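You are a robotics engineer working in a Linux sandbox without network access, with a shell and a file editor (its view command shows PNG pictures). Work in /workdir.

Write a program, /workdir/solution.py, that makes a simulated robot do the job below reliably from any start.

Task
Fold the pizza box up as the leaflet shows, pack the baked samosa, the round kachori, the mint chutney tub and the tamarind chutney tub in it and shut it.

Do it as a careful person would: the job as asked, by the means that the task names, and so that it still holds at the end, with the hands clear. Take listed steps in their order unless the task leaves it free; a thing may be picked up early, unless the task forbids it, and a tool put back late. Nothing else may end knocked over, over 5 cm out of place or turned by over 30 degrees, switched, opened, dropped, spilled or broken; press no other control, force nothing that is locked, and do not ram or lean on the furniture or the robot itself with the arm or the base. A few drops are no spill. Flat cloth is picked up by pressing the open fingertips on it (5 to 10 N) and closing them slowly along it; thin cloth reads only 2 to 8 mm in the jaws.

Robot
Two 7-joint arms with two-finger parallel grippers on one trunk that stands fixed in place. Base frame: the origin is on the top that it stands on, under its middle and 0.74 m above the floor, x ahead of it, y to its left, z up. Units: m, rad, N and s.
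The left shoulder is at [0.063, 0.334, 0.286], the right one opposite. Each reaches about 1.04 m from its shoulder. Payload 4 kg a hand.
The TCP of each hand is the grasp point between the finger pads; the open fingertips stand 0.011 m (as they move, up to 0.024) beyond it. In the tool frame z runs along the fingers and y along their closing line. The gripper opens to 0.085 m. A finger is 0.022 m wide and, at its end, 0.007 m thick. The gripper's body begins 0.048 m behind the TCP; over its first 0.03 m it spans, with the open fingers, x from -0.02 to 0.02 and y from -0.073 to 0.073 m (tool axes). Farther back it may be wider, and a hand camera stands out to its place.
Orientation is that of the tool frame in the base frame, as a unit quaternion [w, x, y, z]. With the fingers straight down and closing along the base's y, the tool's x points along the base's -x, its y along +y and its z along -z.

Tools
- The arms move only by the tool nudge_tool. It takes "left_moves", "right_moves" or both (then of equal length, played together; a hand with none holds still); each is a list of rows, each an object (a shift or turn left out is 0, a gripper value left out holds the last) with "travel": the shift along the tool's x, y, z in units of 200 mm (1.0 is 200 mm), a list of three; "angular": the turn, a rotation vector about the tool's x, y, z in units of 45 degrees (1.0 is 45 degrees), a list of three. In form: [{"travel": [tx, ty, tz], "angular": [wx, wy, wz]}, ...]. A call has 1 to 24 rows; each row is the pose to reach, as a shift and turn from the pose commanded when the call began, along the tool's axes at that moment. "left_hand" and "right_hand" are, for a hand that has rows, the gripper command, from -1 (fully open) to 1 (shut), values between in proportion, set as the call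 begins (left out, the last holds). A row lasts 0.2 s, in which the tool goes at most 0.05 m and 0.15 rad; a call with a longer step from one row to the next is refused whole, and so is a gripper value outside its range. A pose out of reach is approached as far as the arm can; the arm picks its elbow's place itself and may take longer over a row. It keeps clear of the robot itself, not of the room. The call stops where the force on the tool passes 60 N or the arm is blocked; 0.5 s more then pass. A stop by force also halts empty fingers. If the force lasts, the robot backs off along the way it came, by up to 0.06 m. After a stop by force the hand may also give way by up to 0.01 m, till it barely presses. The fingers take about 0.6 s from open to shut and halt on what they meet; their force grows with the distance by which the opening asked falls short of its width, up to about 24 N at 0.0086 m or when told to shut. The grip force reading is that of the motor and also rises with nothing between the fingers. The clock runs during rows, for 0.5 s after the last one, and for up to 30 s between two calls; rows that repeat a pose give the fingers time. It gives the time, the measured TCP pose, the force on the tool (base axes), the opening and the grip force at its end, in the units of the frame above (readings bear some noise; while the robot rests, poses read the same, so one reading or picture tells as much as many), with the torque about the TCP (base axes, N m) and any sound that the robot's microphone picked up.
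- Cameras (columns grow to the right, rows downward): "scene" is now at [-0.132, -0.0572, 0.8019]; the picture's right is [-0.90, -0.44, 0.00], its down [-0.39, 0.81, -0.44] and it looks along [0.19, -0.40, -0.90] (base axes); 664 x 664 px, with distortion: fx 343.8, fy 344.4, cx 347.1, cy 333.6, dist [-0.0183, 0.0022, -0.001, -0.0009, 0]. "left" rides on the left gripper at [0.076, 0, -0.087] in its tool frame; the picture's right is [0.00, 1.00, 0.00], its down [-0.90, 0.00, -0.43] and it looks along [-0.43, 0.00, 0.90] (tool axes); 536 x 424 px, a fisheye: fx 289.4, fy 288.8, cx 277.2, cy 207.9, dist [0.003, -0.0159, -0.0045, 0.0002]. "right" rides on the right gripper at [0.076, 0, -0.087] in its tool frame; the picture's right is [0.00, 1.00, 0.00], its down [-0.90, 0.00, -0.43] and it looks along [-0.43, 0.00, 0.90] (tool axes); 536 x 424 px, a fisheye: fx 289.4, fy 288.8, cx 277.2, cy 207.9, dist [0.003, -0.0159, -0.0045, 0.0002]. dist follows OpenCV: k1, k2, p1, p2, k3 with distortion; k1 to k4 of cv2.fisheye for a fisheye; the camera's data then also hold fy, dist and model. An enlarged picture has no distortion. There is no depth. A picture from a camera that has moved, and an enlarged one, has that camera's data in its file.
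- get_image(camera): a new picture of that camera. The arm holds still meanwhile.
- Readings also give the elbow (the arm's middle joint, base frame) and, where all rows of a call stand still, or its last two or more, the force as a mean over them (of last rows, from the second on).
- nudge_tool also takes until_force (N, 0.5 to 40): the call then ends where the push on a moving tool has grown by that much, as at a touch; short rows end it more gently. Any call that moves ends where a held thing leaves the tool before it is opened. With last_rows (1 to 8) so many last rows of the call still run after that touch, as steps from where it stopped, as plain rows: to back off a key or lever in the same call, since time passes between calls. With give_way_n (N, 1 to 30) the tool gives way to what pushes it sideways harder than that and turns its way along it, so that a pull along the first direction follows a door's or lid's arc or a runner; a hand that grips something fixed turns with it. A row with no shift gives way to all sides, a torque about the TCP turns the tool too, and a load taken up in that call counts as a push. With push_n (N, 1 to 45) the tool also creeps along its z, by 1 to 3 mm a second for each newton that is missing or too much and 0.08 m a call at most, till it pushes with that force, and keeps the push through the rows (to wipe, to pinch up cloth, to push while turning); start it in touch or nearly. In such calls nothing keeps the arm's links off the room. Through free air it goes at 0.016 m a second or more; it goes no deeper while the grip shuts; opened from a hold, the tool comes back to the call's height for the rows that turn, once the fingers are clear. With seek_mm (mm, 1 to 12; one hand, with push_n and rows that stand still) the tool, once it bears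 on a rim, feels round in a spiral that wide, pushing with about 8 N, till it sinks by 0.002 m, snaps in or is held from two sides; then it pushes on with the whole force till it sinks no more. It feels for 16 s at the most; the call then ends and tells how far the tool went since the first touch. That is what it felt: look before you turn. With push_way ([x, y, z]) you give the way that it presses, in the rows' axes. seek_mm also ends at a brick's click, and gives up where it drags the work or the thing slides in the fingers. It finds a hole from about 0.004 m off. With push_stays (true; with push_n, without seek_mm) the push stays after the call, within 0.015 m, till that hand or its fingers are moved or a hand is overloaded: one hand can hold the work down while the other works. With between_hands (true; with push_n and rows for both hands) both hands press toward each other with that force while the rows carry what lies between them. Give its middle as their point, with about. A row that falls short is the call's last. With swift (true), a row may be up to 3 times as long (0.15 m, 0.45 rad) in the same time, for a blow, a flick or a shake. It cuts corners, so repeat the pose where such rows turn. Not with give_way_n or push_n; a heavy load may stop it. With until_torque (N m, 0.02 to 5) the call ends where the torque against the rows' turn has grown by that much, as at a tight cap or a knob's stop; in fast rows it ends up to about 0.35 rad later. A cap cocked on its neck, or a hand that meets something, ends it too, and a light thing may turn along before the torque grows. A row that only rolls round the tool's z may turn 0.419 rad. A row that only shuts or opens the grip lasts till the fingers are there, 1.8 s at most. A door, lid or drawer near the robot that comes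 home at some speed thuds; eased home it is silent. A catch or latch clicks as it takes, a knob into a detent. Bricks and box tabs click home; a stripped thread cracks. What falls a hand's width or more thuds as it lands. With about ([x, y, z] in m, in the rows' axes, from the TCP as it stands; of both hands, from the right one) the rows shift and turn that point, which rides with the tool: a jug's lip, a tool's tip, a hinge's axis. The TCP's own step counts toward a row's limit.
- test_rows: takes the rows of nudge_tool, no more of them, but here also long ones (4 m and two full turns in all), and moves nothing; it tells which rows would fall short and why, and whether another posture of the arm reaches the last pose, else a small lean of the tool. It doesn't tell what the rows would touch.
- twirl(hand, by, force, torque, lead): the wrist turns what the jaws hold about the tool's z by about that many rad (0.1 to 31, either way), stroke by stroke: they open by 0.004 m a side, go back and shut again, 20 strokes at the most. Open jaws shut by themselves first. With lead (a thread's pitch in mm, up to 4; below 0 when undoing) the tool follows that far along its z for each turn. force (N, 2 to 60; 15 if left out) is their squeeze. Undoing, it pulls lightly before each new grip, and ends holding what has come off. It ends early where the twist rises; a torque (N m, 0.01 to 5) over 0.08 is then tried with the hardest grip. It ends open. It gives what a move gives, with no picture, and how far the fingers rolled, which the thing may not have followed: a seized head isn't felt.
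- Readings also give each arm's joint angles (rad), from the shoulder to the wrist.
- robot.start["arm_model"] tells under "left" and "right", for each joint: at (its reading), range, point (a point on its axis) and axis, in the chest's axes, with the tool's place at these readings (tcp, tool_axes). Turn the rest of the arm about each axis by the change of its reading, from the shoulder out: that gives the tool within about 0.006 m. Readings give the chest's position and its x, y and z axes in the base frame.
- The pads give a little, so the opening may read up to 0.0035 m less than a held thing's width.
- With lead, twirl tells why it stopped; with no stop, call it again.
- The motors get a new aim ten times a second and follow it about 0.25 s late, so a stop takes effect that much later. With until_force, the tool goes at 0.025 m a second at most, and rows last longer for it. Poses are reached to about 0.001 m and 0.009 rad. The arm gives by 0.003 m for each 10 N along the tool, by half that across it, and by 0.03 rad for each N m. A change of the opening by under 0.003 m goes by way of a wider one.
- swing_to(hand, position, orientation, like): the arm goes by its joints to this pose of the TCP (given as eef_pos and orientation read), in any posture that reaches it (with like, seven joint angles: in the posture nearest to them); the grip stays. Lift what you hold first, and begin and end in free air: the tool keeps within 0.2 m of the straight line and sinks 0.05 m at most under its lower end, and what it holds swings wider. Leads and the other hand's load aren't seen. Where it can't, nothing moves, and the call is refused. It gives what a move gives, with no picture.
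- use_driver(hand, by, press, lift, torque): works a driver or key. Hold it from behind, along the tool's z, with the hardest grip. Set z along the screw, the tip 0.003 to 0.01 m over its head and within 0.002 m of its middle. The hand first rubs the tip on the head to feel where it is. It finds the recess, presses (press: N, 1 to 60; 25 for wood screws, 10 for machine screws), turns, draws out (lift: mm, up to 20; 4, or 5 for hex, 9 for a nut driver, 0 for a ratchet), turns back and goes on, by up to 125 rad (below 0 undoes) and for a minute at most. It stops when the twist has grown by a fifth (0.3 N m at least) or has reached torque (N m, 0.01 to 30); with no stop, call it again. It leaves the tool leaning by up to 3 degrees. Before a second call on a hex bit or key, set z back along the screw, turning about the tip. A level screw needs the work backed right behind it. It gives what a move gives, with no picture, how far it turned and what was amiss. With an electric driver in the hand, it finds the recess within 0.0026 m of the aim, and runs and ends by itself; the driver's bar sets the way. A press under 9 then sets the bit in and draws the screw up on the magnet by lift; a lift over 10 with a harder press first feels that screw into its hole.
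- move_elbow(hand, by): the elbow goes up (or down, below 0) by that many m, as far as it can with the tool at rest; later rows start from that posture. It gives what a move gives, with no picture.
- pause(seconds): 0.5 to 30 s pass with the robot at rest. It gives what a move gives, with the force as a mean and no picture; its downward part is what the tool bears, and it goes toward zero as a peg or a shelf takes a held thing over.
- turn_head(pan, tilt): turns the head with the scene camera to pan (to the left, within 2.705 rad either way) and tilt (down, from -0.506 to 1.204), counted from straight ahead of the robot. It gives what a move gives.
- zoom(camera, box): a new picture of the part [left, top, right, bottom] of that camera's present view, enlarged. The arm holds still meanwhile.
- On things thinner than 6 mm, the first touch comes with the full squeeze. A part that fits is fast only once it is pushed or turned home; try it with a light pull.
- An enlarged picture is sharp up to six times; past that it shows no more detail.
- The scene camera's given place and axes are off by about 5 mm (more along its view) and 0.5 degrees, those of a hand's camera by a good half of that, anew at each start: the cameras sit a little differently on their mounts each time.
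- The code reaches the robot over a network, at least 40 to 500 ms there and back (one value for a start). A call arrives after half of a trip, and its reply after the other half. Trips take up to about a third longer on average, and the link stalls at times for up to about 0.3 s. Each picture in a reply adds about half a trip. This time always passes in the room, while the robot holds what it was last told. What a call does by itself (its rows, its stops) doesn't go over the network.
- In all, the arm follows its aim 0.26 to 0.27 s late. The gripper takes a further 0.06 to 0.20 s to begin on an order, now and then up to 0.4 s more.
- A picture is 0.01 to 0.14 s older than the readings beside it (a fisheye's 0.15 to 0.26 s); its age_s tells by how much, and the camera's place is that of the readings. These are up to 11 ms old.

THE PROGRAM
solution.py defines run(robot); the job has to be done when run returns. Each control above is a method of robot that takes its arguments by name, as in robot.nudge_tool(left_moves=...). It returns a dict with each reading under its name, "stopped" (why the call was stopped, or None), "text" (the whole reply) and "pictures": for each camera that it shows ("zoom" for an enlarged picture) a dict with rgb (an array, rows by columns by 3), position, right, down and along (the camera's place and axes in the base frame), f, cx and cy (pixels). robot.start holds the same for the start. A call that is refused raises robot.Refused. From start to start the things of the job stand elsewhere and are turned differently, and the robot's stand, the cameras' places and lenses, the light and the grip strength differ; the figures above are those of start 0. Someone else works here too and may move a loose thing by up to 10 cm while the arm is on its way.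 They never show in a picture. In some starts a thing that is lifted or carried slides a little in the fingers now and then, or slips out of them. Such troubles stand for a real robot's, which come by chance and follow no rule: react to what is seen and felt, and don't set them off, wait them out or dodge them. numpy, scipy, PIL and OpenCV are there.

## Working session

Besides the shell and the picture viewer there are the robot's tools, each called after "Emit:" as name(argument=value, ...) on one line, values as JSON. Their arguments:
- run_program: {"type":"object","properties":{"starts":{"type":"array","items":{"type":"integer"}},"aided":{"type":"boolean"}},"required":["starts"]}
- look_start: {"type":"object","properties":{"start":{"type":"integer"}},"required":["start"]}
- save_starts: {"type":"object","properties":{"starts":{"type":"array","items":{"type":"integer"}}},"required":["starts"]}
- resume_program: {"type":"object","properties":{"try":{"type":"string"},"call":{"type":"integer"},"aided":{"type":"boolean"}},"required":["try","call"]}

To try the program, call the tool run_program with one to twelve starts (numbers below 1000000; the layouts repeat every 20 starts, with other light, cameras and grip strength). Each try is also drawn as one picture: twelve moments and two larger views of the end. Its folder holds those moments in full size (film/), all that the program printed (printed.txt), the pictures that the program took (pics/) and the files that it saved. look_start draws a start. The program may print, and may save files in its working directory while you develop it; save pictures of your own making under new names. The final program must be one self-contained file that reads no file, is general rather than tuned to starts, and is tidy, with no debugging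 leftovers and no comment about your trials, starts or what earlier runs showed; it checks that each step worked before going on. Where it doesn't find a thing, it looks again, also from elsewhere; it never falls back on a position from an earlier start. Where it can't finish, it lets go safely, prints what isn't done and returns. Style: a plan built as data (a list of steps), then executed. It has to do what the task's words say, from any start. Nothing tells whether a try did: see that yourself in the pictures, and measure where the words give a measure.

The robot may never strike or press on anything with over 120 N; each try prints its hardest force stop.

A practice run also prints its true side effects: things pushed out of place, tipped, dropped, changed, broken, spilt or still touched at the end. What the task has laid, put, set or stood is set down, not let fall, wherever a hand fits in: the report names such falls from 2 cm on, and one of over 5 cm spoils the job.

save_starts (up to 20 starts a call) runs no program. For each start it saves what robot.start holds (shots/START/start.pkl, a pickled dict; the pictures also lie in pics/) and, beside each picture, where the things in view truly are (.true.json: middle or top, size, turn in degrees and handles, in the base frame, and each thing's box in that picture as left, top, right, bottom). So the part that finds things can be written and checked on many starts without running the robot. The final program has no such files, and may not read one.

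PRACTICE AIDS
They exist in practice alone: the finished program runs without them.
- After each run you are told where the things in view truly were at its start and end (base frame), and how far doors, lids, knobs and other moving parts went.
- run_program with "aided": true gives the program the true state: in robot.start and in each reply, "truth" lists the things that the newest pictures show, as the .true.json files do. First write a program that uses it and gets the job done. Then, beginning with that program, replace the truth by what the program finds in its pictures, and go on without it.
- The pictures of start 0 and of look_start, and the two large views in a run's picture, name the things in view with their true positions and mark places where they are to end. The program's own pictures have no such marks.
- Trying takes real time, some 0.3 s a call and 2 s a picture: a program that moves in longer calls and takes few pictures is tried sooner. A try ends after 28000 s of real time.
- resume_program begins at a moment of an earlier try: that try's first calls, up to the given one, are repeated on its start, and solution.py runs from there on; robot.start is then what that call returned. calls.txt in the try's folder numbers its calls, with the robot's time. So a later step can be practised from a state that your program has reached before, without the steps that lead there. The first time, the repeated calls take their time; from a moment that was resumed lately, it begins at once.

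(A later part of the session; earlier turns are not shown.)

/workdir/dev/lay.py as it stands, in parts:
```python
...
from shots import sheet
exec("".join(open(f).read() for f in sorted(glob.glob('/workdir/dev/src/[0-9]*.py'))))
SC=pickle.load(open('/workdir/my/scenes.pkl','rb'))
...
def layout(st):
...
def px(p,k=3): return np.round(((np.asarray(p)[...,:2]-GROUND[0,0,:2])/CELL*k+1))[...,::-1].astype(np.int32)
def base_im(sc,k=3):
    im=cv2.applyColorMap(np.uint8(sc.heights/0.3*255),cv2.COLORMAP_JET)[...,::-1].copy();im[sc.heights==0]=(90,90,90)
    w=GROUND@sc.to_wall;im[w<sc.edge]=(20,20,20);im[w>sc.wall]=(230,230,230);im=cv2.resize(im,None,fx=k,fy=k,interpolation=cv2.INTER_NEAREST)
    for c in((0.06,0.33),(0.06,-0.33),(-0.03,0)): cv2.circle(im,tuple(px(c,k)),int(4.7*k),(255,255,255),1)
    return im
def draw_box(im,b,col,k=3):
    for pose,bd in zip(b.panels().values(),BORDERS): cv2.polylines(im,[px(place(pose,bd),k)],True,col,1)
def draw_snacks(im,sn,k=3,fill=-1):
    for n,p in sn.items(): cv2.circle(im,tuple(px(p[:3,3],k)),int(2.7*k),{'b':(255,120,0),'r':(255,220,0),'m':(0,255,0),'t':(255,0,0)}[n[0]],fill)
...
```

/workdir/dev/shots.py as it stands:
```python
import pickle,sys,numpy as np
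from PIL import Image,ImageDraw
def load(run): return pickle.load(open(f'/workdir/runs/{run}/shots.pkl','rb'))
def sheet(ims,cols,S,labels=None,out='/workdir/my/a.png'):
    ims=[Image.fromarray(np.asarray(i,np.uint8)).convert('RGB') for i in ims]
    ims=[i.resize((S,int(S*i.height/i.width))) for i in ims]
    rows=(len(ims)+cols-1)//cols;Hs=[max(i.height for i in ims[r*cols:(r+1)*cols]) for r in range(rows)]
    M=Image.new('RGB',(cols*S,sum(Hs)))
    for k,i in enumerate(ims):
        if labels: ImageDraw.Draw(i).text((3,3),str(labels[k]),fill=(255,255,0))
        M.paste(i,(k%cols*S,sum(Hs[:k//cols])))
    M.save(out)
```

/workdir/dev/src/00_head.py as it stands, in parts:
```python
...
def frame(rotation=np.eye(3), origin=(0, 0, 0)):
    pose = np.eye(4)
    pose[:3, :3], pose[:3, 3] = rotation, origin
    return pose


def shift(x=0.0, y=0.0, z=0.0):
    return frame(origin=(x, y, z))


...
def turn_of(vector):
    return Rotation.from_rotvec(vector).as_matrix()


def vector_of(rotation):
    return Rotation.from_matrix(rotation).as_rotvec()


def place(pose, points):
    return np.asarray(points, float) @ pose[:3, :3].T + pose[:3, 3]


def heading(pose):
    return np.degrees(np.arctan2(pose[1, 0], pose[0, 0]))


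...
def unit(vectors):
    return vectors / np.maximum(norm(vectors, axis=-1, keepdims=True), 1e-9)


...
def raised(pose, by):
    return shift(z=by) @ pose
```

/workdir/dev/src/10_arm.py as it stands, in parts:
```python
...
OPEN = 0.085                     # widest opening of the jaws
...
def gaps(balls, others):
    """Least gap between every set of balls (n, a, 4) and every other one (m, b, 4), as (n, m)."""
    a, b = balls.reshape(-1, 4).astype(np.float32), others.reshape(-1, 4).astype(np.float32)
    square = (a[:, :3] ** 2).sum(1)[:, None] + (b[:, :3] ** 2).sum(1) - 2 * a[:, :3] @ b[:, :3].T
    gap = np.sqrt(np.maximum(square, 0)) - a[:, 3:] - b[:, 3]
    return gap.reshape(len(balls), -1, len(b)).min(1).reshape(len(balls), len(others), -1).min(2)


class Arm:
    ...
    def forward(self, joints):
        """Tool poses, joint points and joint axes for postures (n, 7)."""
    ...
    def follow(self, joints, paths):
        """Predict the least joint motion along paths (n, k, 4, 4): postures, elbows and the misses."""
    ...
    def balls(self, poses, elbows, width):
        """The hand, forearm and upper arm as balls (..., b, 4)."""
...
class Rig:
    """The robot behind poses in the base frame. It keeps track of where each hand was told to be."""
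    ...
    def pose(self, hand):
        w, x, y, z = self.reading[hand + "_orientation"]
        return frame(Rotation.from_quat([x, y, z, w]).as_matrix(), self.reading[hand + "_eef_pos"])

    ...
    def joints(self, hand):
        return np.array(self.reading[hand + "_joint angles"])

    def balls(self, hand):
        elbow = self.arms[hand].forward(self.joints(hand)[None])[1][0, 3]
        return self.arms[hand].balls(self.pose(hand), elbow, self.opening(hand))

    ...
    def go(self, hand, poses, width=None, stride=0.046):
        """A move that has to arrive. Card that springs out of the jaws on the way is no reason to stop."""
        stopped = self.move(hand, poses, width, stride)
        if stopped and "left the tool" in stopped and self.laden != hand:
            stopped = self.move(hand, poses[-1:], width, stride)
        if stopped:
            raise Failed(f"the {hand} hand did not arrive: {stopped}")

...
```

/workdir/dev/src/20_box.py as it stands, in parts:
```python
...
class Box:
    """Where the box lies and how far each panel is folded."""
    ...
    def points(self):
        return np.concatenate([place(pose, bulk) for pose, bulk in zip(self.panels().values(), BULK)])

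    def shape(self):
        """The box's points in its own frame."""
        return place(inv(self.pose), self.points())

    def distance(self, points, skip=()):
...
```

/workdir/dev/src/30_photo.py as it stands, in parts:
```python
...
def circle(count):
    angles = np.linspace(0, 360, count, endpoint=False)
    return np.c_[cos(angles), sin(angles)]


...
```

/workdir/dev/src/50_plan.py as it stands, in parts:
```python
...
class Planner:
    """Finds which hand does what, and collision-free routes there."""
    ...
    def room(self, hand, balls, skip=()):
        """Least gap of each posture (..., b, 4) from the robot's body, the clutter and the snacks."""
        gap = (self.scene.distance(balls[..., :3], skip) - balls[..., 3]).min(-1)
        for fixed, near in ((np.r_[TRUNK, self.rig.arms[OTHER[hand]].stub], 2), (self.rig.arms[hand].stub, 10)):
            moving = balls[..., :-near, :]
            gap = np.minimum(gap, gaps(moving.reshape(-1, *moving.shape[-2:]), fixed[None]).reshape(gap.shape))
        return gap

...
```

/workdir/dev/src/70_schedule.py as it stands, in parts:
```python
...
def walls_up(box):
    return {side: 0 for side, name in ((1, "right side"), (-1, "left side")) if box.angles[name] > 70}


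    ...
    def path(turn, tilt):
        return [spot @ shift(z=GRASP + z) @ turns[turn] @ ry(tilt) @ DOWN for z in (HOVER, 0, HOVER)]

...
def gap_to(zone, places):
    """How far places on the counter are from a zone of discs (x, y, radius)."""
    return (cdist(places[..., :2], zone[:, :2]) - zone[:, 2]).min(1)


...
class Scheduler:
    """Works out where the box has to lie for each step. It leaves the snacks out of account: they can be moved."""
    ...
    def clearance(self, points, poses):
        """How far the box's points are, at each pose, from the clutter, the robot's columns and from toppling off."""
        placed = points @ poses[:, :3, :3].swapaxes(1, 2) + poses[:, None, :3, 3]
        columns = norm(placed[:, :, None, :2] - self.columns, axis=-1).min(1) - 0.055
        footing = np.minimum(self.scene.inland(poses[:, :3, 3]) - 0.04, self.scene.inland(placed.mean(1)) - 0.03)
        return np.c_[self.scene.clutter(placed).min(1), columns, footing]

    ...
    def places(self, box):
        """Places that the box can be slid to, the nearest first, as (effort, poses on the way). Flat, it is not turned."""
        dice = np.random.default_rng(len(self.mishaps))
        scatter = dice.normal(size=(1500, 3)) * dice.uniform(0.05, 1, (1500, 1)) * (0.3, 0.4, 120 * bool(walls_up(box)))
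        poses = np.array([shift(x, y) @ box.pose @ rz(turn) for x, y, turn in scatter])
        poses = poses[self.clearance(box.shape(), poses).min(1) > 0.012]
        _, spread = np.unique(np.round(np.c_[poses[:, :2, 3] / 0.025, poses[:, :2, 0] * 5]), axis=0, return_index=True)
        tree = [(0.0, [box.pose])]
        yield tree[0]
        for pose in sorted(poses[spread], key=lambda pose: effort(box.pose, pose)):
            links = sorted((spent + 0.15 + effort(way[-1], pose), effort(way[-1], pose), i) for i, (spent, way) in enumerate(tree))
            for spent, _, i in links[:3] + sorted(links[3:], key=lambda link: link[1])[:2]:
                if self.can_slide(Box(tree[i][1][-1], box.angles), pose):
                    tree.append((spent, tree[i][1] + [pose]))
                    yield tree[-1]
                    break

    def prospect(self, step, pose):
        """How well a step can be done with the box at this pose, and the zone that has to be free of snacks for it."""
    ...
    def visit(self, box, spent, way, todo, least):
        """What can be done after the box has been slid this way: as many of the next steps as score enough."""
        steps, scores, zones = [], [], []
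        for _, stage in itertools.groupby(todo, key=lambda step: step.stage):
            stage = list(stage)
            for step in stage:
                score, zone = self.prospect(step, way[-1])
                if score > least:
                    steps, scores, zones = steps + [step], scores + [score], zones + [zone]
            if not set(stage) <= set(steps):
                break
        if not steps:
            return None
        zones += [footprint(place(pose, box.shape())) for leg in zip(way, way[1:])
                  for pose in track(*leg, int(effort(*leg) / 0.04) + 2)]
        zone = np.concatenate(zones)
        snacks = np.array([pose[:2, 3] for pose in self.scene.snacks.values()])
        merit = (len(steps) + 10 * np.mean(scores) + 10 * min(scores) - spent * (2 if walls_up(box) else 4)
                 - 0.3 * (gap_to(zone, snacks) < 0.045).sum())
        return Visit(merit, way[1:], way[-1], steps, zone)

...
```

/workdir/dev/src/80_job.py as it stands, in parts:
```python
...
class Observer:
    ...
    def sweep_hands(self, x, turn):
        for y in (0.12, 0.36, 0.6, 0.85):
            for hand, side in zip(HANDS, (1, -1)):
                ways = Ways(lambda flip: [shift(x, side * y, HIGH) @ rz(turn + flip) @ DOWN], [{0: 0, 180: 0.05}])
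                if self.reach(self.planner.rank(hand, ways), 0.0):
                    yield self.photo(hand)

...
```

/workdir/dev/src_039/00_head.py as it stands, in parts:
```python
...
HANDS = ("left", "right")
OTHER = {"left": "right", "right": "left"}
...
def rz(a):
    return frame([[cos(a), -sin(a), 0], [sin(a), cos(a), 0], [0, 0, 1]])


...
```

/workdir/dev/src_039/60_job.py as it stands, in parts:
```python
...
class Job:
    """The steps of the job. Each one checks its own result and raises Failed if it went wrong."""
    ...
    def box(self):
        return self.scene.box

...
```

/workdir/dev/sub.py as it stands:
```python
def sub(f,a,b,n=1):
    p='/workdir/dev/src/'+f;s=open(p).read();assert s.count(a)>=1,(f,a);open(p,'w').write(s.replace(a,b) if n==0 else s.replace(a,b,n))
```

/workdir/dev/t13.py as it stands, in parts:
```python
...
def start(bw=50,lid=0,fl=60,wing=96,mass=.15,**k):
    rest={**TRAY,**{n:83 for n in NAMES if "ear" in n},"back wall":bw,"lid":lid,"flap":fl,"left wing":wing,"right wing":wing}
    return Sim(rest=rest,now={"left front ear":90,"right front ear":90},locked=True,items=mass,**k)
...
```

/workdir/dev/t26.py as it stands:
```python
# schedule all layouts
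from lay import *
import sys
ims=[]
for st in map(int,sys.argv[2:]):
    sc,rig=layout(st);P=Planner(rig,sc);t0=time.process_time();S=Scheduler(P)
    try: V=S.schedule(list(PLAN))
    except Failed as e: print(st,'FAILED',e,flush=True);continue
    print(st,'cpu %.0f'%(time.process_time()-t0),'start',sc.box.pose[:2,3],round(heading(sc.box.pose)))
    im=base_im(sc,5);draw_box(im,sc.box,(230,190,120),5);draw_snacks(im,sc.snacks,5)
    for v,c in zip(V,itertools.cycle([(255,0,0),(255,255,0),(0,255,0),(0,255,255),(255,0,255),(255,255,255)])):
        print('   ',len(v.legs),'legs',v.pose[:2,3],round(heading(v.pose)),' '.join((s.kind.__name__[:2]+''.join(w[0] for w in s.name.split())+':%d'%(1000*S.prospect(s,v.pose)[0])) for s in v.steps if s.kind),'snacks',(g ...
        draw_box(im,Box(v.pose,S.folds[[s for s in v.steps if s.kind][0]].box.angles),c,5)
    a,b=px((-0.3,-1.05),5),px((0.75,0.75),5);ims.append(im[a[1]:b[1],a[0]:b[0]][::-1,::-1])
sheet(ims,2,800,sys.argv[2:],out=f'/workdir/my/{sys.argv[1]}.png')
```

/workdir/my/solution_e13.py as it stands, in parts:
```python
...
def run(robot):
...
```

```bash
cd /workdir/dev && cat > /tmp/q.py <<'EOF'
import sys;sys.path.insert(0,'/workdir/dev')
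from lay import *
ims=[]
for st in (6,18,19,11):
    sc,rig=layout(st);P=Planner(rig,sc);S=Scheduler(P);box=sc.box
    print(st,S.clearance(box.shape(),box.pose[None]))
    pl=list(S.places(box));print(len(pl))
    k=7;im=base_im(sc,k);draw_box(im,sc.box,(230,190,120),k);draw_snacks(im,sc.snacks,k)
    for x in np.arange(0,0.7,0.02):
        for y in np.arange(-0.8,0.6,0.02):
            B=shift(x,y)@rz(heading(box.pose))
            if S.clearance(box.shape(),B[None]).min()>0.012:
                s=max(S.prospect(s,B)[0] for s in PLAN[:2])
                cv2.circle(im,tuple(px(B[:3,3],k)),3,(120,0,0) if s<0 else (255,160,0) if s<0.055 else (0,255,0),-1)
    for _,w in pl: cv2.circle(im,tuple(px(w[-1][:3,3],k)),2,(255,255,255),-1)
    a,b=px((-0.3,-0.9),k),px((0.75,0.75),k);ims.append(im[a[1]:b[1],a[0]:b[0]][::-1,::-1])
sheet(ims,2,900,[6,18,19,11])
EOF
OMP_NUM_THREADS=1 python3 /tmp/q.py
```

```text
6 [[ 0.004 -0.043  0.141  0.017  0.232]]
1
18 [[ 0.005  0.009 -0.044  0.239  0.197]]
1
19 [[ 0.014 -0.042  0.155 -0.002  0.216]]
1
11 [[ 0.043  0.112 -0.019  0.341  0.249]]
10
```

View /workdir/my/a.png

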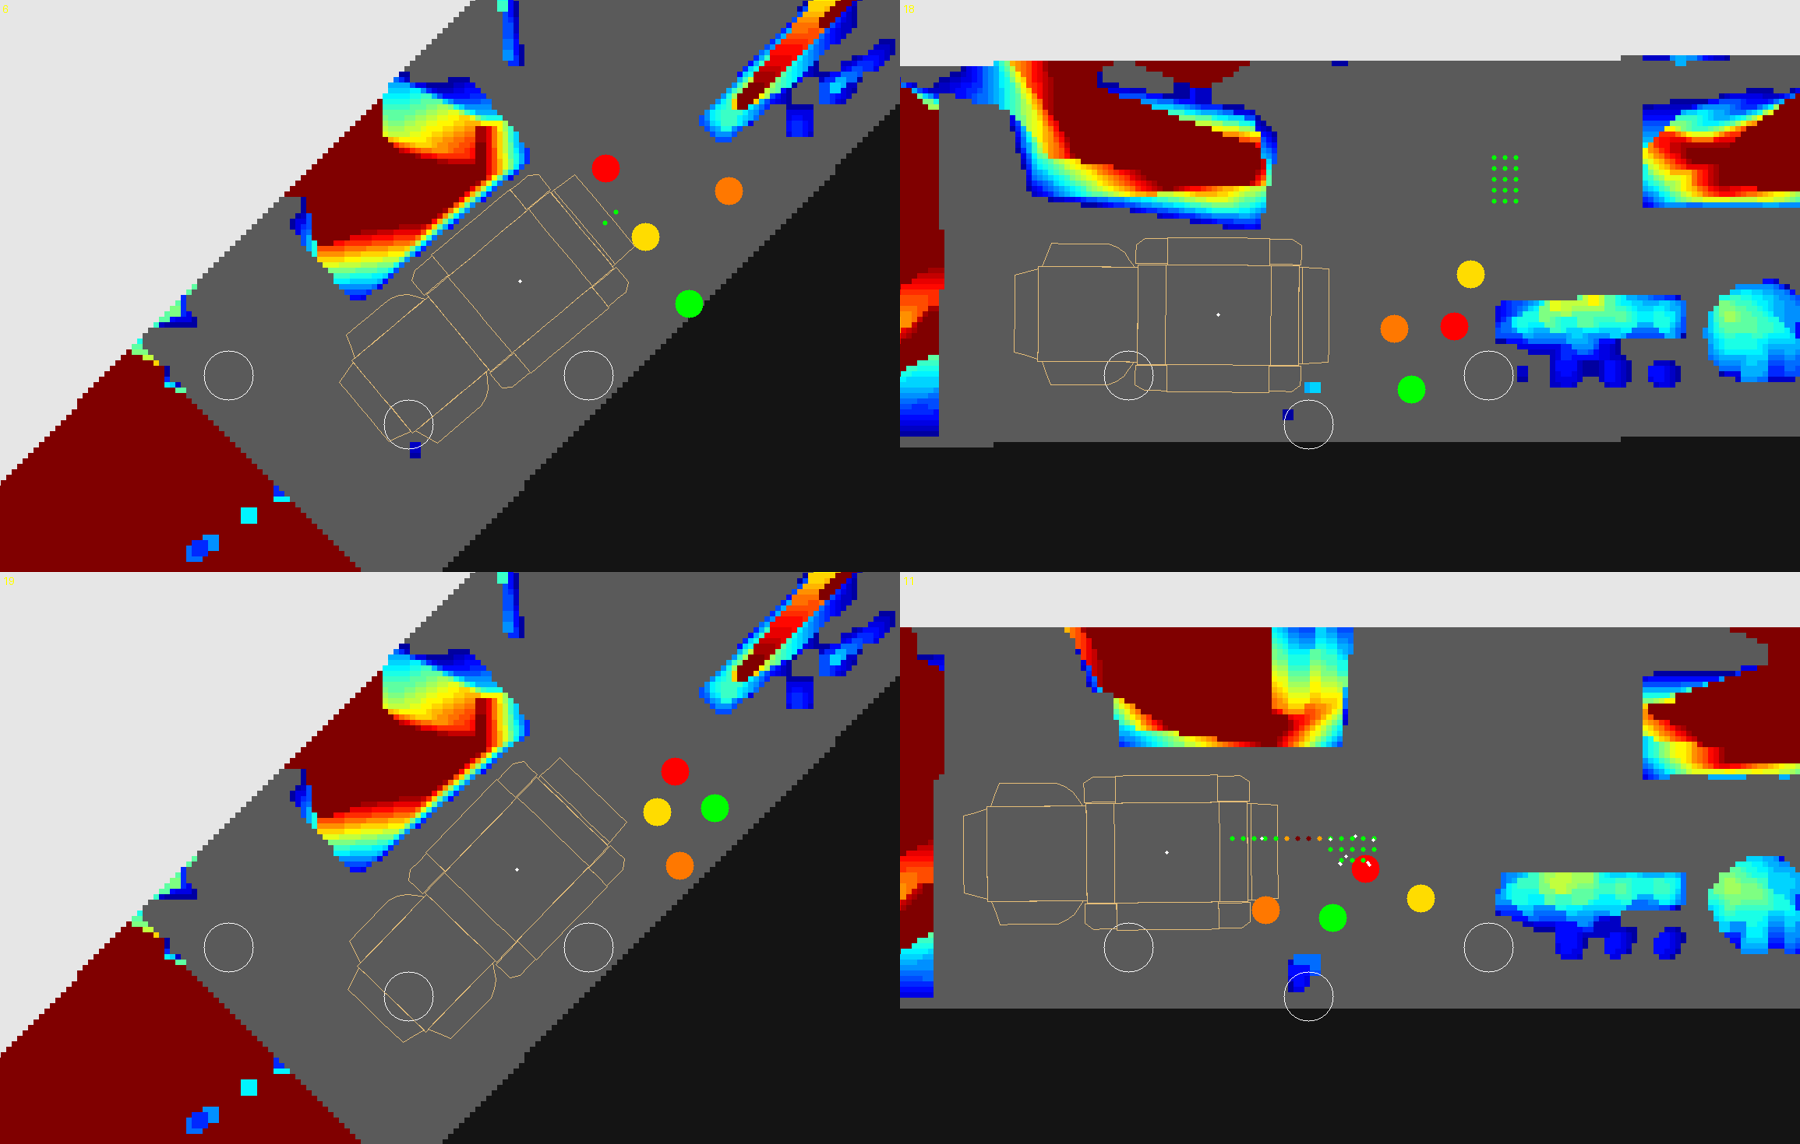

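```bash
cd /workdir/dev && python3 - <<'EOF'
from sub import sub
sub('70_schedule.py','''        columns = norm(placed[:, :, None, :2] - self.columns, axis=-1).min(1) - 0.055
''','''        columns = norm(placed[:, points[:, 2] > 0.008, None, :2] - self.columns, axis=-1).min(1, initial=1) - 0.055
''')
sub('70_schedule.py','''"""How far the box's points are, at each pose, from the clutter, the robot's columns and from toppling off."""''',
'''"""How far the box's points are, at each pose, from the clutter, the robot's columns and from toppling off.

        Card that lies flat passes under the columns.
        """''')
sub('70_schedule.py','''                 - 0.3 * (gap_to(zone, snacks) < 0.045).sum())''','''                 - 0.3 * (gap_to(zone, snacks) < 0.045).sum() - (gap_to(zone, self.columns) < 0.035).sum())''')
EOF
export OMP_NUM_THREADS=1; (timeout 570 python3 t26.py a 0 1 3 6 5 7 8 9 10 12 > /tmp/a.txt 2>&1 &  timeout 570 python3 t26.py b 11 2 14 18 19 4 13 15 16 17 > /tmp/b.txt 2>&1; wait); cat /tmp/a.txt /tmp/b.txt
```

```text
0 cpu 17 start [ 0.186 -0.681] -174
    1 legs [ 0.257 -0.548] -174 Sils:68 Sirs:65 Ealfe:73 Ealbe:97 Earbe:97 snacks 3
    1 legs [ 0.254 -0.552] 161 Earfe:87 snacks 3
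    1 legs [ 0.304 -0.517] -64 Frfw:61 Firbe:62 snacks 4
    1 legs [ 0.255 -0.488] -25 Filbe:79 Libw:76 Wirw:88 Lif:79 snacks 4
    1 legs [ 0.335 -0.618] 15 Wilw:56 snacks 4
    1 legs [ 0.318 -0.4  ] -34 Shl:94 snacks 4
1 cpu 8 start [ 0.202 -0.531] -168
    0 legs [ 0.202 -0.531] -168 Sils:73 Sirs:71 Ealfe:96 Ealbe:103 Earbe:100 snacks 0
    1 legs [ 0.263 -0.556] 158 Earfe:112 snacks 0
    2 legs [ 0.312 -0.515] -1 Frfw:73 Filbe:98 Firbe:99 Libw:83 Wirw:79 Lif:62 snacks 1
    1 legs [ 0.311 -0.421] -11 Wilw:68 Shl:103 snacks 2
3 cpu 5 start [ 0.246 -0.209] -4
    1 legs [ 0.289 -0.294] -4 Sils:57 Sirs:68 Ealfe:92 Earfe:115 Ealbe:73 Earbe:78 Frfw:73 Filbe:74 Firbe:73 Libw:82 Wilw:59 Wirw:80 Lif:89 Shl:106 snacks 2
6 cpu 9 start [ 0.233 -0.205] 40
    1 legs [ 0.313 -0.335] 40 Sils:74 Sirs:81 Ealfe:112 Earfe:115 Earbe:70 snacks 4
    1 legs [ 0.356 -0.42 ] 115 Ealbe:106 Frfw:61 Filbe:102 snacks 4
    1 legs [ 0.356 -0.458] 140 Firbe:99 Libw:100 snacks 4
    1 legs [ 0.324 -0.301] 159 Wilw:81 Wirw:85 Lif:98 snacks 4
    1 legs [ 0.274 -0.373] 170 Shl:109 snacks 3
5 cpu 10 start [ 0.205 -0.781] 162
    1 legs [ 0.352 -0.432] 162 Sils:84 Sirs:69 Ealfe:70 Earfe:98 Ealbe:113 Earbe:108 snacks 4
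    1 legs [ 0.36  -0.351] 157 Frfw:55 Filbe:111 Firbe:103 Libw:105 Wilw:72 Lif:92 snacks 4
    1 legs [ 0.355 -0.282] -178 Wirw:73 Shl:110 snacks 3
7 cpu 13 start [ 0.18  -0.152] 169
    1 legs [ 0.285 -0.187] 169 Sils:78 Sirs:71 Ealfe:94 Earfe:93 Ealbe:108 snacks 1
    1 legs [ 0.306 -0.229] -159 Earbe:115 snacks 0
    1 legs [ 0.348 -0.16 ] 180 Frfw:67 Filbe:111 Firbe:97 Libw:102 Wilw:75 Wirw:76 Lif:99 Shl:110 snacks 1
8 cpu 9 start [ 0.244 -0.487] -162
    1 legs [ 0.241 -0.502] -162 Sils:76 Sirs:71 Ealfe:91 Ealbe:106 Earbe:103 snacks 0
    1 legs [ 0.317 -0.552] 167 Earfe:115 snacks 0
    1 legs [ 0.269 -0.463] -25 Frfw:73 Filbe:93 Firbe:73 Libw:87 Wirw:88 Lif:75 snacks 1
    1 legs [ 0.256 -0.416] -28 Wilw:66 Shl:107 snacks 2
9 cpu 15 start [ 0.282 -0.629] -172
    1 legs [ 0.259 -0.541] -172 Sils:65 Sirs:65 Ealfe:75 Ealbe:94 Earbe:97 snacks 3
    1 legs [ 0.28  -0.542] 175 Earfe:74 snacks 3
    1 legs [ 0.29 -0.5 ] -63 Frfw:64 Firbe:80 snacks 4
    1 legs [ 0.243 -0.471] -28 Filbe:76 Libw:76 Wirw:88 Lif:81 snacks 4
    3 legs [ 0.368 -0.264] 133 Wilw:69 Shl:91 snacks 4
10 cpu 8 start [ 0.264 -0.534] -163
    0 legs [ 0.264 -0.534] -163 Sils:71 Sirs:73 Ealfe:99 Ealbe:103 Earbe:100 snacks 0
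    1 legs [ 0.325 -0.559] 163 Earfe:111 snacks 0
    1 legs [ 0.277 -0.47 ] -29 Frfw:73 Filbe:94 Firbe:74 Libw:83 Lif:88 snacks 1
    1 legs [ 0.269 -0.425] -20 Wilw:63 Wirw:88 Shl:105 snacks 2
12 cpu 6 start [ 0.186 -0.532] 171
    1 legs [ 0.263 -0.51 ] 171 Sils:82 Sirs:82 Ealfe:85 Earfe:82 Ealbe:112 Earbe:108 snacks 1
    4 legs [ 0.361 -0.421] 2 Frfw:77 Filbe:92 Firbe:95 Libw:94 Wilw:78 Wirw:81 Lif:82 snacks 4
    1 legs [ 0.357 -0.388] -18 Shl:111 snacks 3
11 cpu 12 start [0.234 0.26 ] 1
    1 legs [ 0.265 -0.086] 1 Sils:69 Sirs:79 Earfe:106 Ealbe:57 snacks 4
    1 legs [ 0.282 -0.099] 27 Ealfe:103 snacks 4
    2 legs [ 0.331 -0.286] 31 Earbe:69 Frfw:76 Filbe:91 Firbe:72 snacks 4
    1 legs [ 0.367 -0.38 ] 22 Libw:76 Wilw:82 Wirw:60 Lif:65 snacks 4
    1 legs [ 0.353 -0.338] 5 Shl:105 snacks 2
2 cpu 5 start [ 0.247 -0.358] 167
    1 legs [ 0.29  -0.423] 167 Sils:74 Sirs:66 Ealfe:80 Earfe:87 Ealbe:114 Earbe:115 snacks 1
    3 legs [ 0.339 -0.381] 9 Frfw:76 Filbe:85 Firbe:89 Libw:84 Wilw:86 Wirw:83 Lif:76 Shl:75 snacks 2
14 cpu 8 start [ 0.157 -0.714] -174
    1 legs [ 0.31  -0.565] -174 Sils:73 Sirs:74 Ealfe:83 Earfe:63 Ealbe:94 Earbe:94 snacks 3
    1 legs [ 0.252 -0.57 ] -54 Frfw:62 Firbe:59 snacks 3
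    1 legs [ 0.226 -0.485] -44 Filbe:85 Libw:80 Wilw:63 Wirw:82 Lif:77 snacks 4
    1 legs [ 0.269 -0.443] -46 Shl:99 snacks 2
18 FAILED there is no place where the hands can work on the left side
19 cpu 9 start [ 0.203 -0.198] 46
    1 legs [ 0.33  -0.345] 46 Sils:77 Sirs:72 Ealfe:111 Earfe:108 Earbe:86 snacks 4
    1 legs [ 0.422 -0.387] 123 Ealbe:111 Frfw:63 Filbe:109 snacks 4
    1 legs [ 0.425 -0.362] 139 Firbe:81 Libw:99 Wilw:81 Lif:90 snacks 4
    1 legs [ 0.318 -0.341] 176 Wirw:69 Shl:75 snacks 4
4 cpu 10 start [ 0.242 -0.309] -165
    1 legs [ 0.319 -0.311] -165 Sils:69 Sirs:75 Ealfe:73 Earfe:85 Ealbe:115 Earbe:115 snacks 1
    1 legs [ 0.312 -0.101] -171 Frfw:60 Filbe:111 Firbe:100 Libw:101 Wilw:72 Wirw:66 Lif:100 Shl:108 snacks 3
13 cpu 12 start [ 0.27  -0.238] 171
    1 legs [ 0.313 -0.303] 171 Sils:69 Sirs:60 Ealfe:104 Earfe:80 Ealbe:115 Earbe:88 snacks 1
    1 legs [ 0.287 -0.242] -131 Frfw:60 Filbe:105 Firbe:111 Libw:90 snacks 1
    1 legs [ 0.285 -0.241] -166 Wilw:70 Wirw:79 Lif:99 Shl:103 snacks 0
15 cpu 5 start [ 0.201 -0.502] 170
    1 legs [ 0.248 -0.548] 170 Sils:83 Sirs:77 Ealfe:90 Earfe:72 Ealbe:105 Earbe:105 snacks 0
    4 legs [ 0.347 -0.459] 1 Frfw:78 Filbe:95 Firbe:99 Libw:91 Wilw:74 Wirw:78 Lif:80 snacks 4
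    1 legs [ 0.324 -0.399] -26 Shl:108 snacks 2
16 cpu 13 start [ 0.225 -0.689] -159
    1 legs [ 0.291 -0.594] -159 Sils:66 Sirs:76 Ealfe:88 Ealbe:81 Earbe:81 snacks 2
    1 legs [ 0.358 -0.545] 174 Earfe:106 snacks 3
    1 legs [ 0.221 -0.501] -26 Frfw:72 Filbe:83 Firbe:64 Libw:80 Wirw:79 Lif:60 snacks 4
    1 legs [ 0.241 -0.502] -39 Wilw:63 Shl:55 snacks 4
17 cpu 8 start [ 0.239 -0.541] -152
    1 legs [ 0.259 -0.541] -152 Sils:75 Sirs:72 Ealfe:84 Ealbe:99 Earbe:99 snacks 1
    1 legs [ 0.306 -0.486] -71 Earfe:105 Frfw:69 Firbe:94 snacks 1
    1 legs [ 0.277 -0.476] -34 Filbe:94 Libw:82 Wirw:66 Lif:89 snacks 2
    1 legs [ 0.241 -0.481] -42 Wilw:58 Shl:71 snacks 2
```

```bash
cd /workdir/dev && python3 - <<'EOF'
from sub import sub
sub('70_schedule.py','''        scatter = dice.normal(size=(1500, 3)) * dice.uniform(0.05, 1, (1500, 1)) * (0.3, 0.4, 120 * bool(walls_up(box)))
''','''        count, turn = (2000, 120) if walls_up(box) else (6000, 0)
        scatter = dice.normal(size=(count, 3)) * dice.uniform(0.05, 1, (count, 1)) * (0.3, 0.5, turn)
''')
EOF
cat > fake.py <<'EOF'
# kinematic stand-in for the robot: checks code paths and planning without the simulator
from lay import *
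import sys,traceback
class Fake:
    class Refused(Exception): pass
    def __init__(s,st):
        s.start=pickle.load(open(f'/workdir/shots/{st}/start.pkl','rb')); s.r=dict(s.start); s.job=None; s.calls=0; s.pics=0
        s.rig=Rig(s); s.aim=dict(s.rig.aim); s.q={h:s.rig.joints(h) for h in HANDS}; s.w={h:OPEN for h in HANDS}; s.tag=''; s.worst={}
        for h in s.q: s.set(h,s.aim[h])
        s.start=dict(s.r)
    def warn(s,kind,v):
        s.worst[s.tag,kind]=min(s.worst.get((s.tag,kind),9),round(float(v),3))
    def set(s,h,P):
        arm=s.rig.arms[h]
        q,e,m=arm.follow(s.q[h],np.array([[P,P]]));s.q[h]=q[0,-1];s.aim[h]=P
        if m[0,-1]>0.006: s.warn('miss '+h,-m[0,-1])
        x,y,z,w=Rotation.from_matrix(P[:3,:3]).as_quat()
        s.r.update({h+'_eef_pos':list(P[:3,3]),h+'_orientation':[w,x,y,z],h+'_joint angles':list(s.q[h]),h+'_elbow':list(e[0,-1]),h+'_grip_width':s.w[h]})
        if s.job:
            s.rig.reading=s.r;b=s.rig.balls(h);sc=s.job.scene
            g=gaps(b[None],s.rig.balls(OTHER[h])[None]).min()
            if g<0.012: s.warn('arms',g)
            g=s.job.planner.room(h,b,SNACKS)
            if g<0.002: s.warn('room '+h,g)
            if 'transfer' not in s.tag:
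                g=(sc.distance(b[:,:3])-b[:,3]).min()
                if g<0.002: s.warn('snack '+h,g)
    def nudge_tool(s,**k):
        stopped=None;s.calls+=1
        for h in HANDS:
            rows=k.get(h+'_moves')
            if not rows: continue
            assert len(rows)<=24
            if h+'_hand' in k:
                w=(1-k[h+'_hand'])*OPEN/2;s.w[h]=0.05 if w<0.001 and s.w[h]>0.08 and s.aim[h][2,3]<0.04 else w
            A=s.aim[h];last=A;F=np.zeros(3)
            for r in rows:
                P=A@frame(turn_of(np.array(r['angular'])*np.pi/4),np.array(r['travel'])*0.2)
                D=inv(last)@P
                assert norm(D[:3,3])<=0.0501 and norm(vector_of(D[:3,:3]))<=0.1501,(D,)
                if norm((P-last)[:2,3])>1e-4: F=-20*unit((P-last)[:3,3]*(1,1,0))
                s.set(h,P);last=P;s.r['time_s']+=0.2
            fn=[f.name for f in traceback.extract_stack()]
            s.r[h+'_ft_force']=[0,0,40.] if 'land' in fn or 'brace' in fn or 'bear_down' in fn else list(F+(0,0,4))
        s.r['time_s']+=0.8
        return dict(s.r,stopped=stopped,text='')
    def move_elbow(s,hand,by):
        arm=s.rig.arms[hand];P=s.aim[hand];q=s.q[hand]
        for i in range(60):
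            pose,pts,ax=arm.forward(q[None]);J=np.concatenate([np.cross(ax[0],pose[0,:3,3]-pts[0]),ax[0]],1).T
            n=np.linalg.svd(J)[2][-1];dz=np.cross(ax[0,:3],pts[0,3]-pts[0,:3])[:,2]@n[:3]
            q=arm.follow(q+np.clip(dz*3,-0.05,0.05)*n,np.array([[P]]))[0][0,0]
        s.q[hand]=q;s.set(hand,P);s.r['time_s']+=2
        return dict(s.r,stopped=None,text='')
    def turn_head(s,**k): return dict(s.r,stopped=None,text='')
    def pause(s,seconds): s.r['time_s']+=seconds;return dict(s.r,stopped=None,text='')
    def get_image(s,camera): s.pics+=1;return dict(pictures={camera:s.start['pictures'][camera]})
rng=np.random.default_rng(0)
def fit_box(photos,box,outcomes=({},)): return Box(box.pose@shift(*rng.normal(size=2)*0.002)@rz(rng.normal()*0.7),{**box.angles,**outcomes[0]})
def agreement(*a): return 1
def has_moved(*a): return False
def refine(p,box,*a,**k): return box
def spot_snacks(*a): return dict(F.job.scene.snacks)
def survey(self):
    sc,_=layout(ST);F.tag='survey'
    for hand in HANDS: self.rig.go(hand,[raised(self.rig.aim[hand],max(0,HIGH-self.rig.aim[hand][2,3]))],0.0)
    self.scene.to_wall,self.scene.wall=sc.to_wall,sc.wall
    n=len(list(self.sweep_hands(0.33,180)))
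    self.scene.__dict__.update(sc.__dict__);F.job=self
    if VERBOSE: print('  survey',n,'photos',round(F.r['time_s']))
Job.survey=survey
def tagged(name):
    f=getattr(Job,name)
    def g(self,*a,**k):
        old=F.tag;F.tag=old+'/'+name+' '+' '.join(x if isinstance(x,str) else x.name for x in a if isinstance(x,(str,Step)));t=F.r['time_s'];c=time.process_time()
        try: return f(self,*a,**k)
        finally:
            if VERBOSE and name!='stand_back': print('  ',F.tag,'%.0f s cpu %.1f'%(F.r['time_s']-t,time.process_time()-c),place(inv(self.box.pose),a[1][:3,3]) if name=='transfer' else '')
            if name=='stand_back':
                p=(inv(self.box.pose)@self.rig.aim[a[0]])[:3,3]
                if norm(p[:2]-(0,0.07))>0.2: F.warn('far',-norm(p[:2]-(0,0.07)))
            F.tag=old
    setattr(Job,name,g)
for n in('slide','fold','transfer','calibrate','stand_back'): tagged(n)
VERBOSE='-v' in sys.argv
for ST in [int(a) for a in sys.argv[1:] if a!='-v']:
    F=Fake(ST);print('start',ST,flush=True);c=time.process_time()
    run(F)
    for k,v in F.worst.items(): print('     !',k,v)
    print('   time',round(F.r['time_s']),'calls',F.calls,'pics',F.pics,'cpu %.0f'%(time.process_time()-c),flush=True)
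EOF
export OMP_NUM_THREADS=1; (timeout 570 python3 fake.py -v 3 > /tmp/a.txt 2>&1 &  timeout 570 python3 t26.py b 18 11 > /tmp/b.txt 2>&1; wait); cat /tmp/a.txt /tmp/b.txt
```

```text
start 3
  survey 8 photos 32
   survey/transfer mint chutney tub 7 s cpu 0.3 [-0.146  0.44   0.   ]
Traceback (most recent call last):
  File "/workdir/dev/fake.py", line 88, in <module>
    run(F)
    ~~~^^^
  File "<string>", line 1969, in run
  File "<string>", line 1779, in work
  File "<string>", line 1796, in pay
  File "/workdir/dev/fake.py", line 76, in g
    try: return f(self,*a,**k)
                ~^^^^^^^^^^^^^
  File "<string>", line 1924, in transfer
  File "<string>", line 675, in spot_snacks
  File "<string>", line 641, in spot_tubs
  File "<string>", line 455, in at
AttributeError: 'Photo' object has no attribute 'light'
18 FAILED there is no place where the hands can work on the left side
11 cpu 13 start [0.234 0.26 ] 1
    1 legs [ 0.267 -0.092] 1 Sils:69 Sirs:79 Earfe:107 Ealbe:59 snacks 4
    1 legs [ 0.362 -0.325] 39 Ealfe:105 Earbe:89 Frfw:78 Filbe:89 Firbe:84 snacks 4
    1 legs [ 0.358 -0.391] 21 Libw:80 Wilw:80 Wirw:68 Lif:65 snacks 3
    1 legs [ 0.333 -0.373] -1 Shl:107 snacks 2
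```

```bash
cd /workdir/dev && python3 - <<'EOF'
s=open('fake.py').read()
s=s.replace("Job.survey=survey\n","Job.survey=survey\nimport lay\nfor f in (fit_box,agreement,has_moved,refine,spot_snacks): setattr(lay,f.__name__,f)\n")
open('fake.py','w').write(s)
s=open('lay.py').read()
s=s.replace('''exec("".join(open(f).read() for f in sorted(glob.glob('/workdir/dev/src/[0-9]*.py'))))''','''for f in sorted(glob.glob('/workdir/dev/src/[0-9]*.py')): exec(compile(open(f).read(),f,'exec'))''')
open('lay.py','w').write(s)
EOF
cat > /tmp/q.py <<'EOF'
import sys;sys.path.insert(0,'/workdir/dev')
from lay import *
ims=[]
for st in (18,):
    sc,rig=layout(st);P=Planner(rig,sc);S=Scheduler(P);box=sc.box
    print(st,S.clearance(box.shape(),box.pose[None]))
    pl=list(S.places(box));print(len(pl))
    k=7;im=base_im(sc,k);draw_box(im,sc.box,(230,190,120),k);draw_snacks(im,sc.snacks,k)
    for x in np.arange(0,0.7,0.01):
        for y in np.arange(-0.8,0.6,0.02):
            B=shift(x,y)@rz(heading(box.pose));c=S.clearance(box.shape(),B[None]).min()
            if c>0.002:
                s=max(S.prospect(s,B)[0] for s in PLAN[:2])
                cv2.circle(im,tuple(px(B[:3,3],k)),3 if c>0.012 else 1,(120,0,0) if s<0 else (255,160,0) if s<0.055 else (0,255,0),-1)
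    for _,w in pl: cv2.circle(im,tuple(px(w[-1][:3,3],k)),2,(255,255,255),-1)
    a,b=px((-0.3,-0.9),k),px((0.75,0.75),k);ims.append(im[a[1]:b[1],a[0]:b[0]][::-1,::-1])
sheet(ims,1,1200)
EOF
export OMP_NUM_THREADS=1; (timeout 570 python3 fake.py -v 3 > /tmp/a.txt 2>&1 &  python3 /tmp/q.py > /tmp/b.txt 2>&1; wait); cat /tmp/a.txt /tmp/b.txt
```

```text
start 3
  survey 8 photos 32
   survey/transfer mint chutney tub 20 s cpu 0.5 [-0.146  0.44   0.   ]
   survey/transfer tamarind chutney tub 19 s cpu 0.6 [-0.002 -0.362  0.   ]
   survey/slide  15 s cpu 0.4 
   survey/calibrate  35 s cpu 1.3 
   survey/fold left side 56 s cpu 1.6 
   survey/fold right side 62 s cpu 2.3 
   survey/fold left front ear 31 s cpu 1.1 
   survey/fold right front ear 31 s cpu 1.0 
   survey/fold left back ear 34 s cpu 0.9 
   survey/fold right back ear 27 s cpu 0.9 
   survey/fold front wall 60 s cpu 1.3 
   survey/fold left back ear 53 s cpu 1.6 
   survey/fold right back ear 37 s cpu 1.2 
   survey/fold back wall 45 s cpu 1.4 
   survey/fold left wing 52 s cpu 1.5 
   survey/fold right wing 54 s cpu 2.2 
   survey/fold flap 47 s cpu 1.6 
   survey/transfer baked samosa 25 s cpu 1.2 [-0.036  0.036  0.003]
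   survey/transfer round kachori 31 s cpu 2.6 [ 0.036 -0.036  0.003]
   survey/transfer mint chutney tub 22 s cpu 14.3 [-0.016  0.528  0.   ]
   survey/transfer mint chutney tub 20 s cpu 0.5 [0.036 0.036 0.003]
   survey/transfer tamarind chutney tub 26 s cpu 1.6 [-0.036 -0.036  0.003]
   survey/fold lid 55 s cpu 1.0 
The box is folded, packed and shut.
     ! ('survey/fold right side', 'arms') -0.005
     ! ('survey/fold right side/stand_back right', 'far') -0.344
     ! ('survey/fold left front ear', 'arms') -0.018
     ! ('survey/fold left front ear/stand_back left', 'arms') -0.012
     ! ('survey/fold right back ear', 'room left') -0.088
     ! ('survey/fold right back ear/stand_back left', 'room left') -0.023
     ! ('survey/fold left back ear', 'room left') -0.039
     ! ('survey/fold left wing/stand_back left', 'far') -0.53
     ! ('survey/fold right wing', 'arms') 0.004
     ! ('survey/fold right wing/stand_back left', 'far') -0.529
   time 889 calls 330 pics 71 cpu 52
18 [[0.005 0.945 0.945 0.945 0.197]]
12
```

View /workdir/my/a.png

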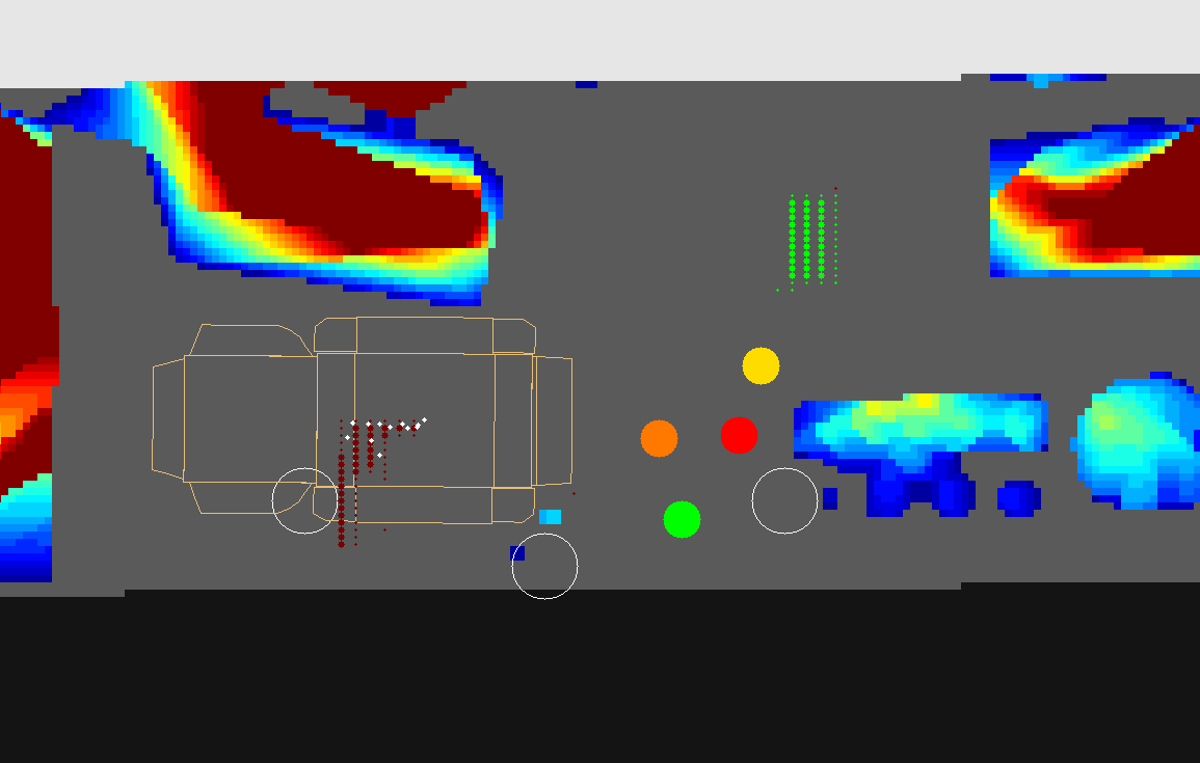

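```bash
cd /workdir/dev && python3 - <<'EOF'
from shots import *
S=load('035_start18')
ims=[x['pic']['rgb'] for x in S if x['tag']=='head']+[x['pic']['rgb'] for x in S if x['tag']=='survey']
sheet(ims,3,620)
EOF
```

```text
(no output)
```

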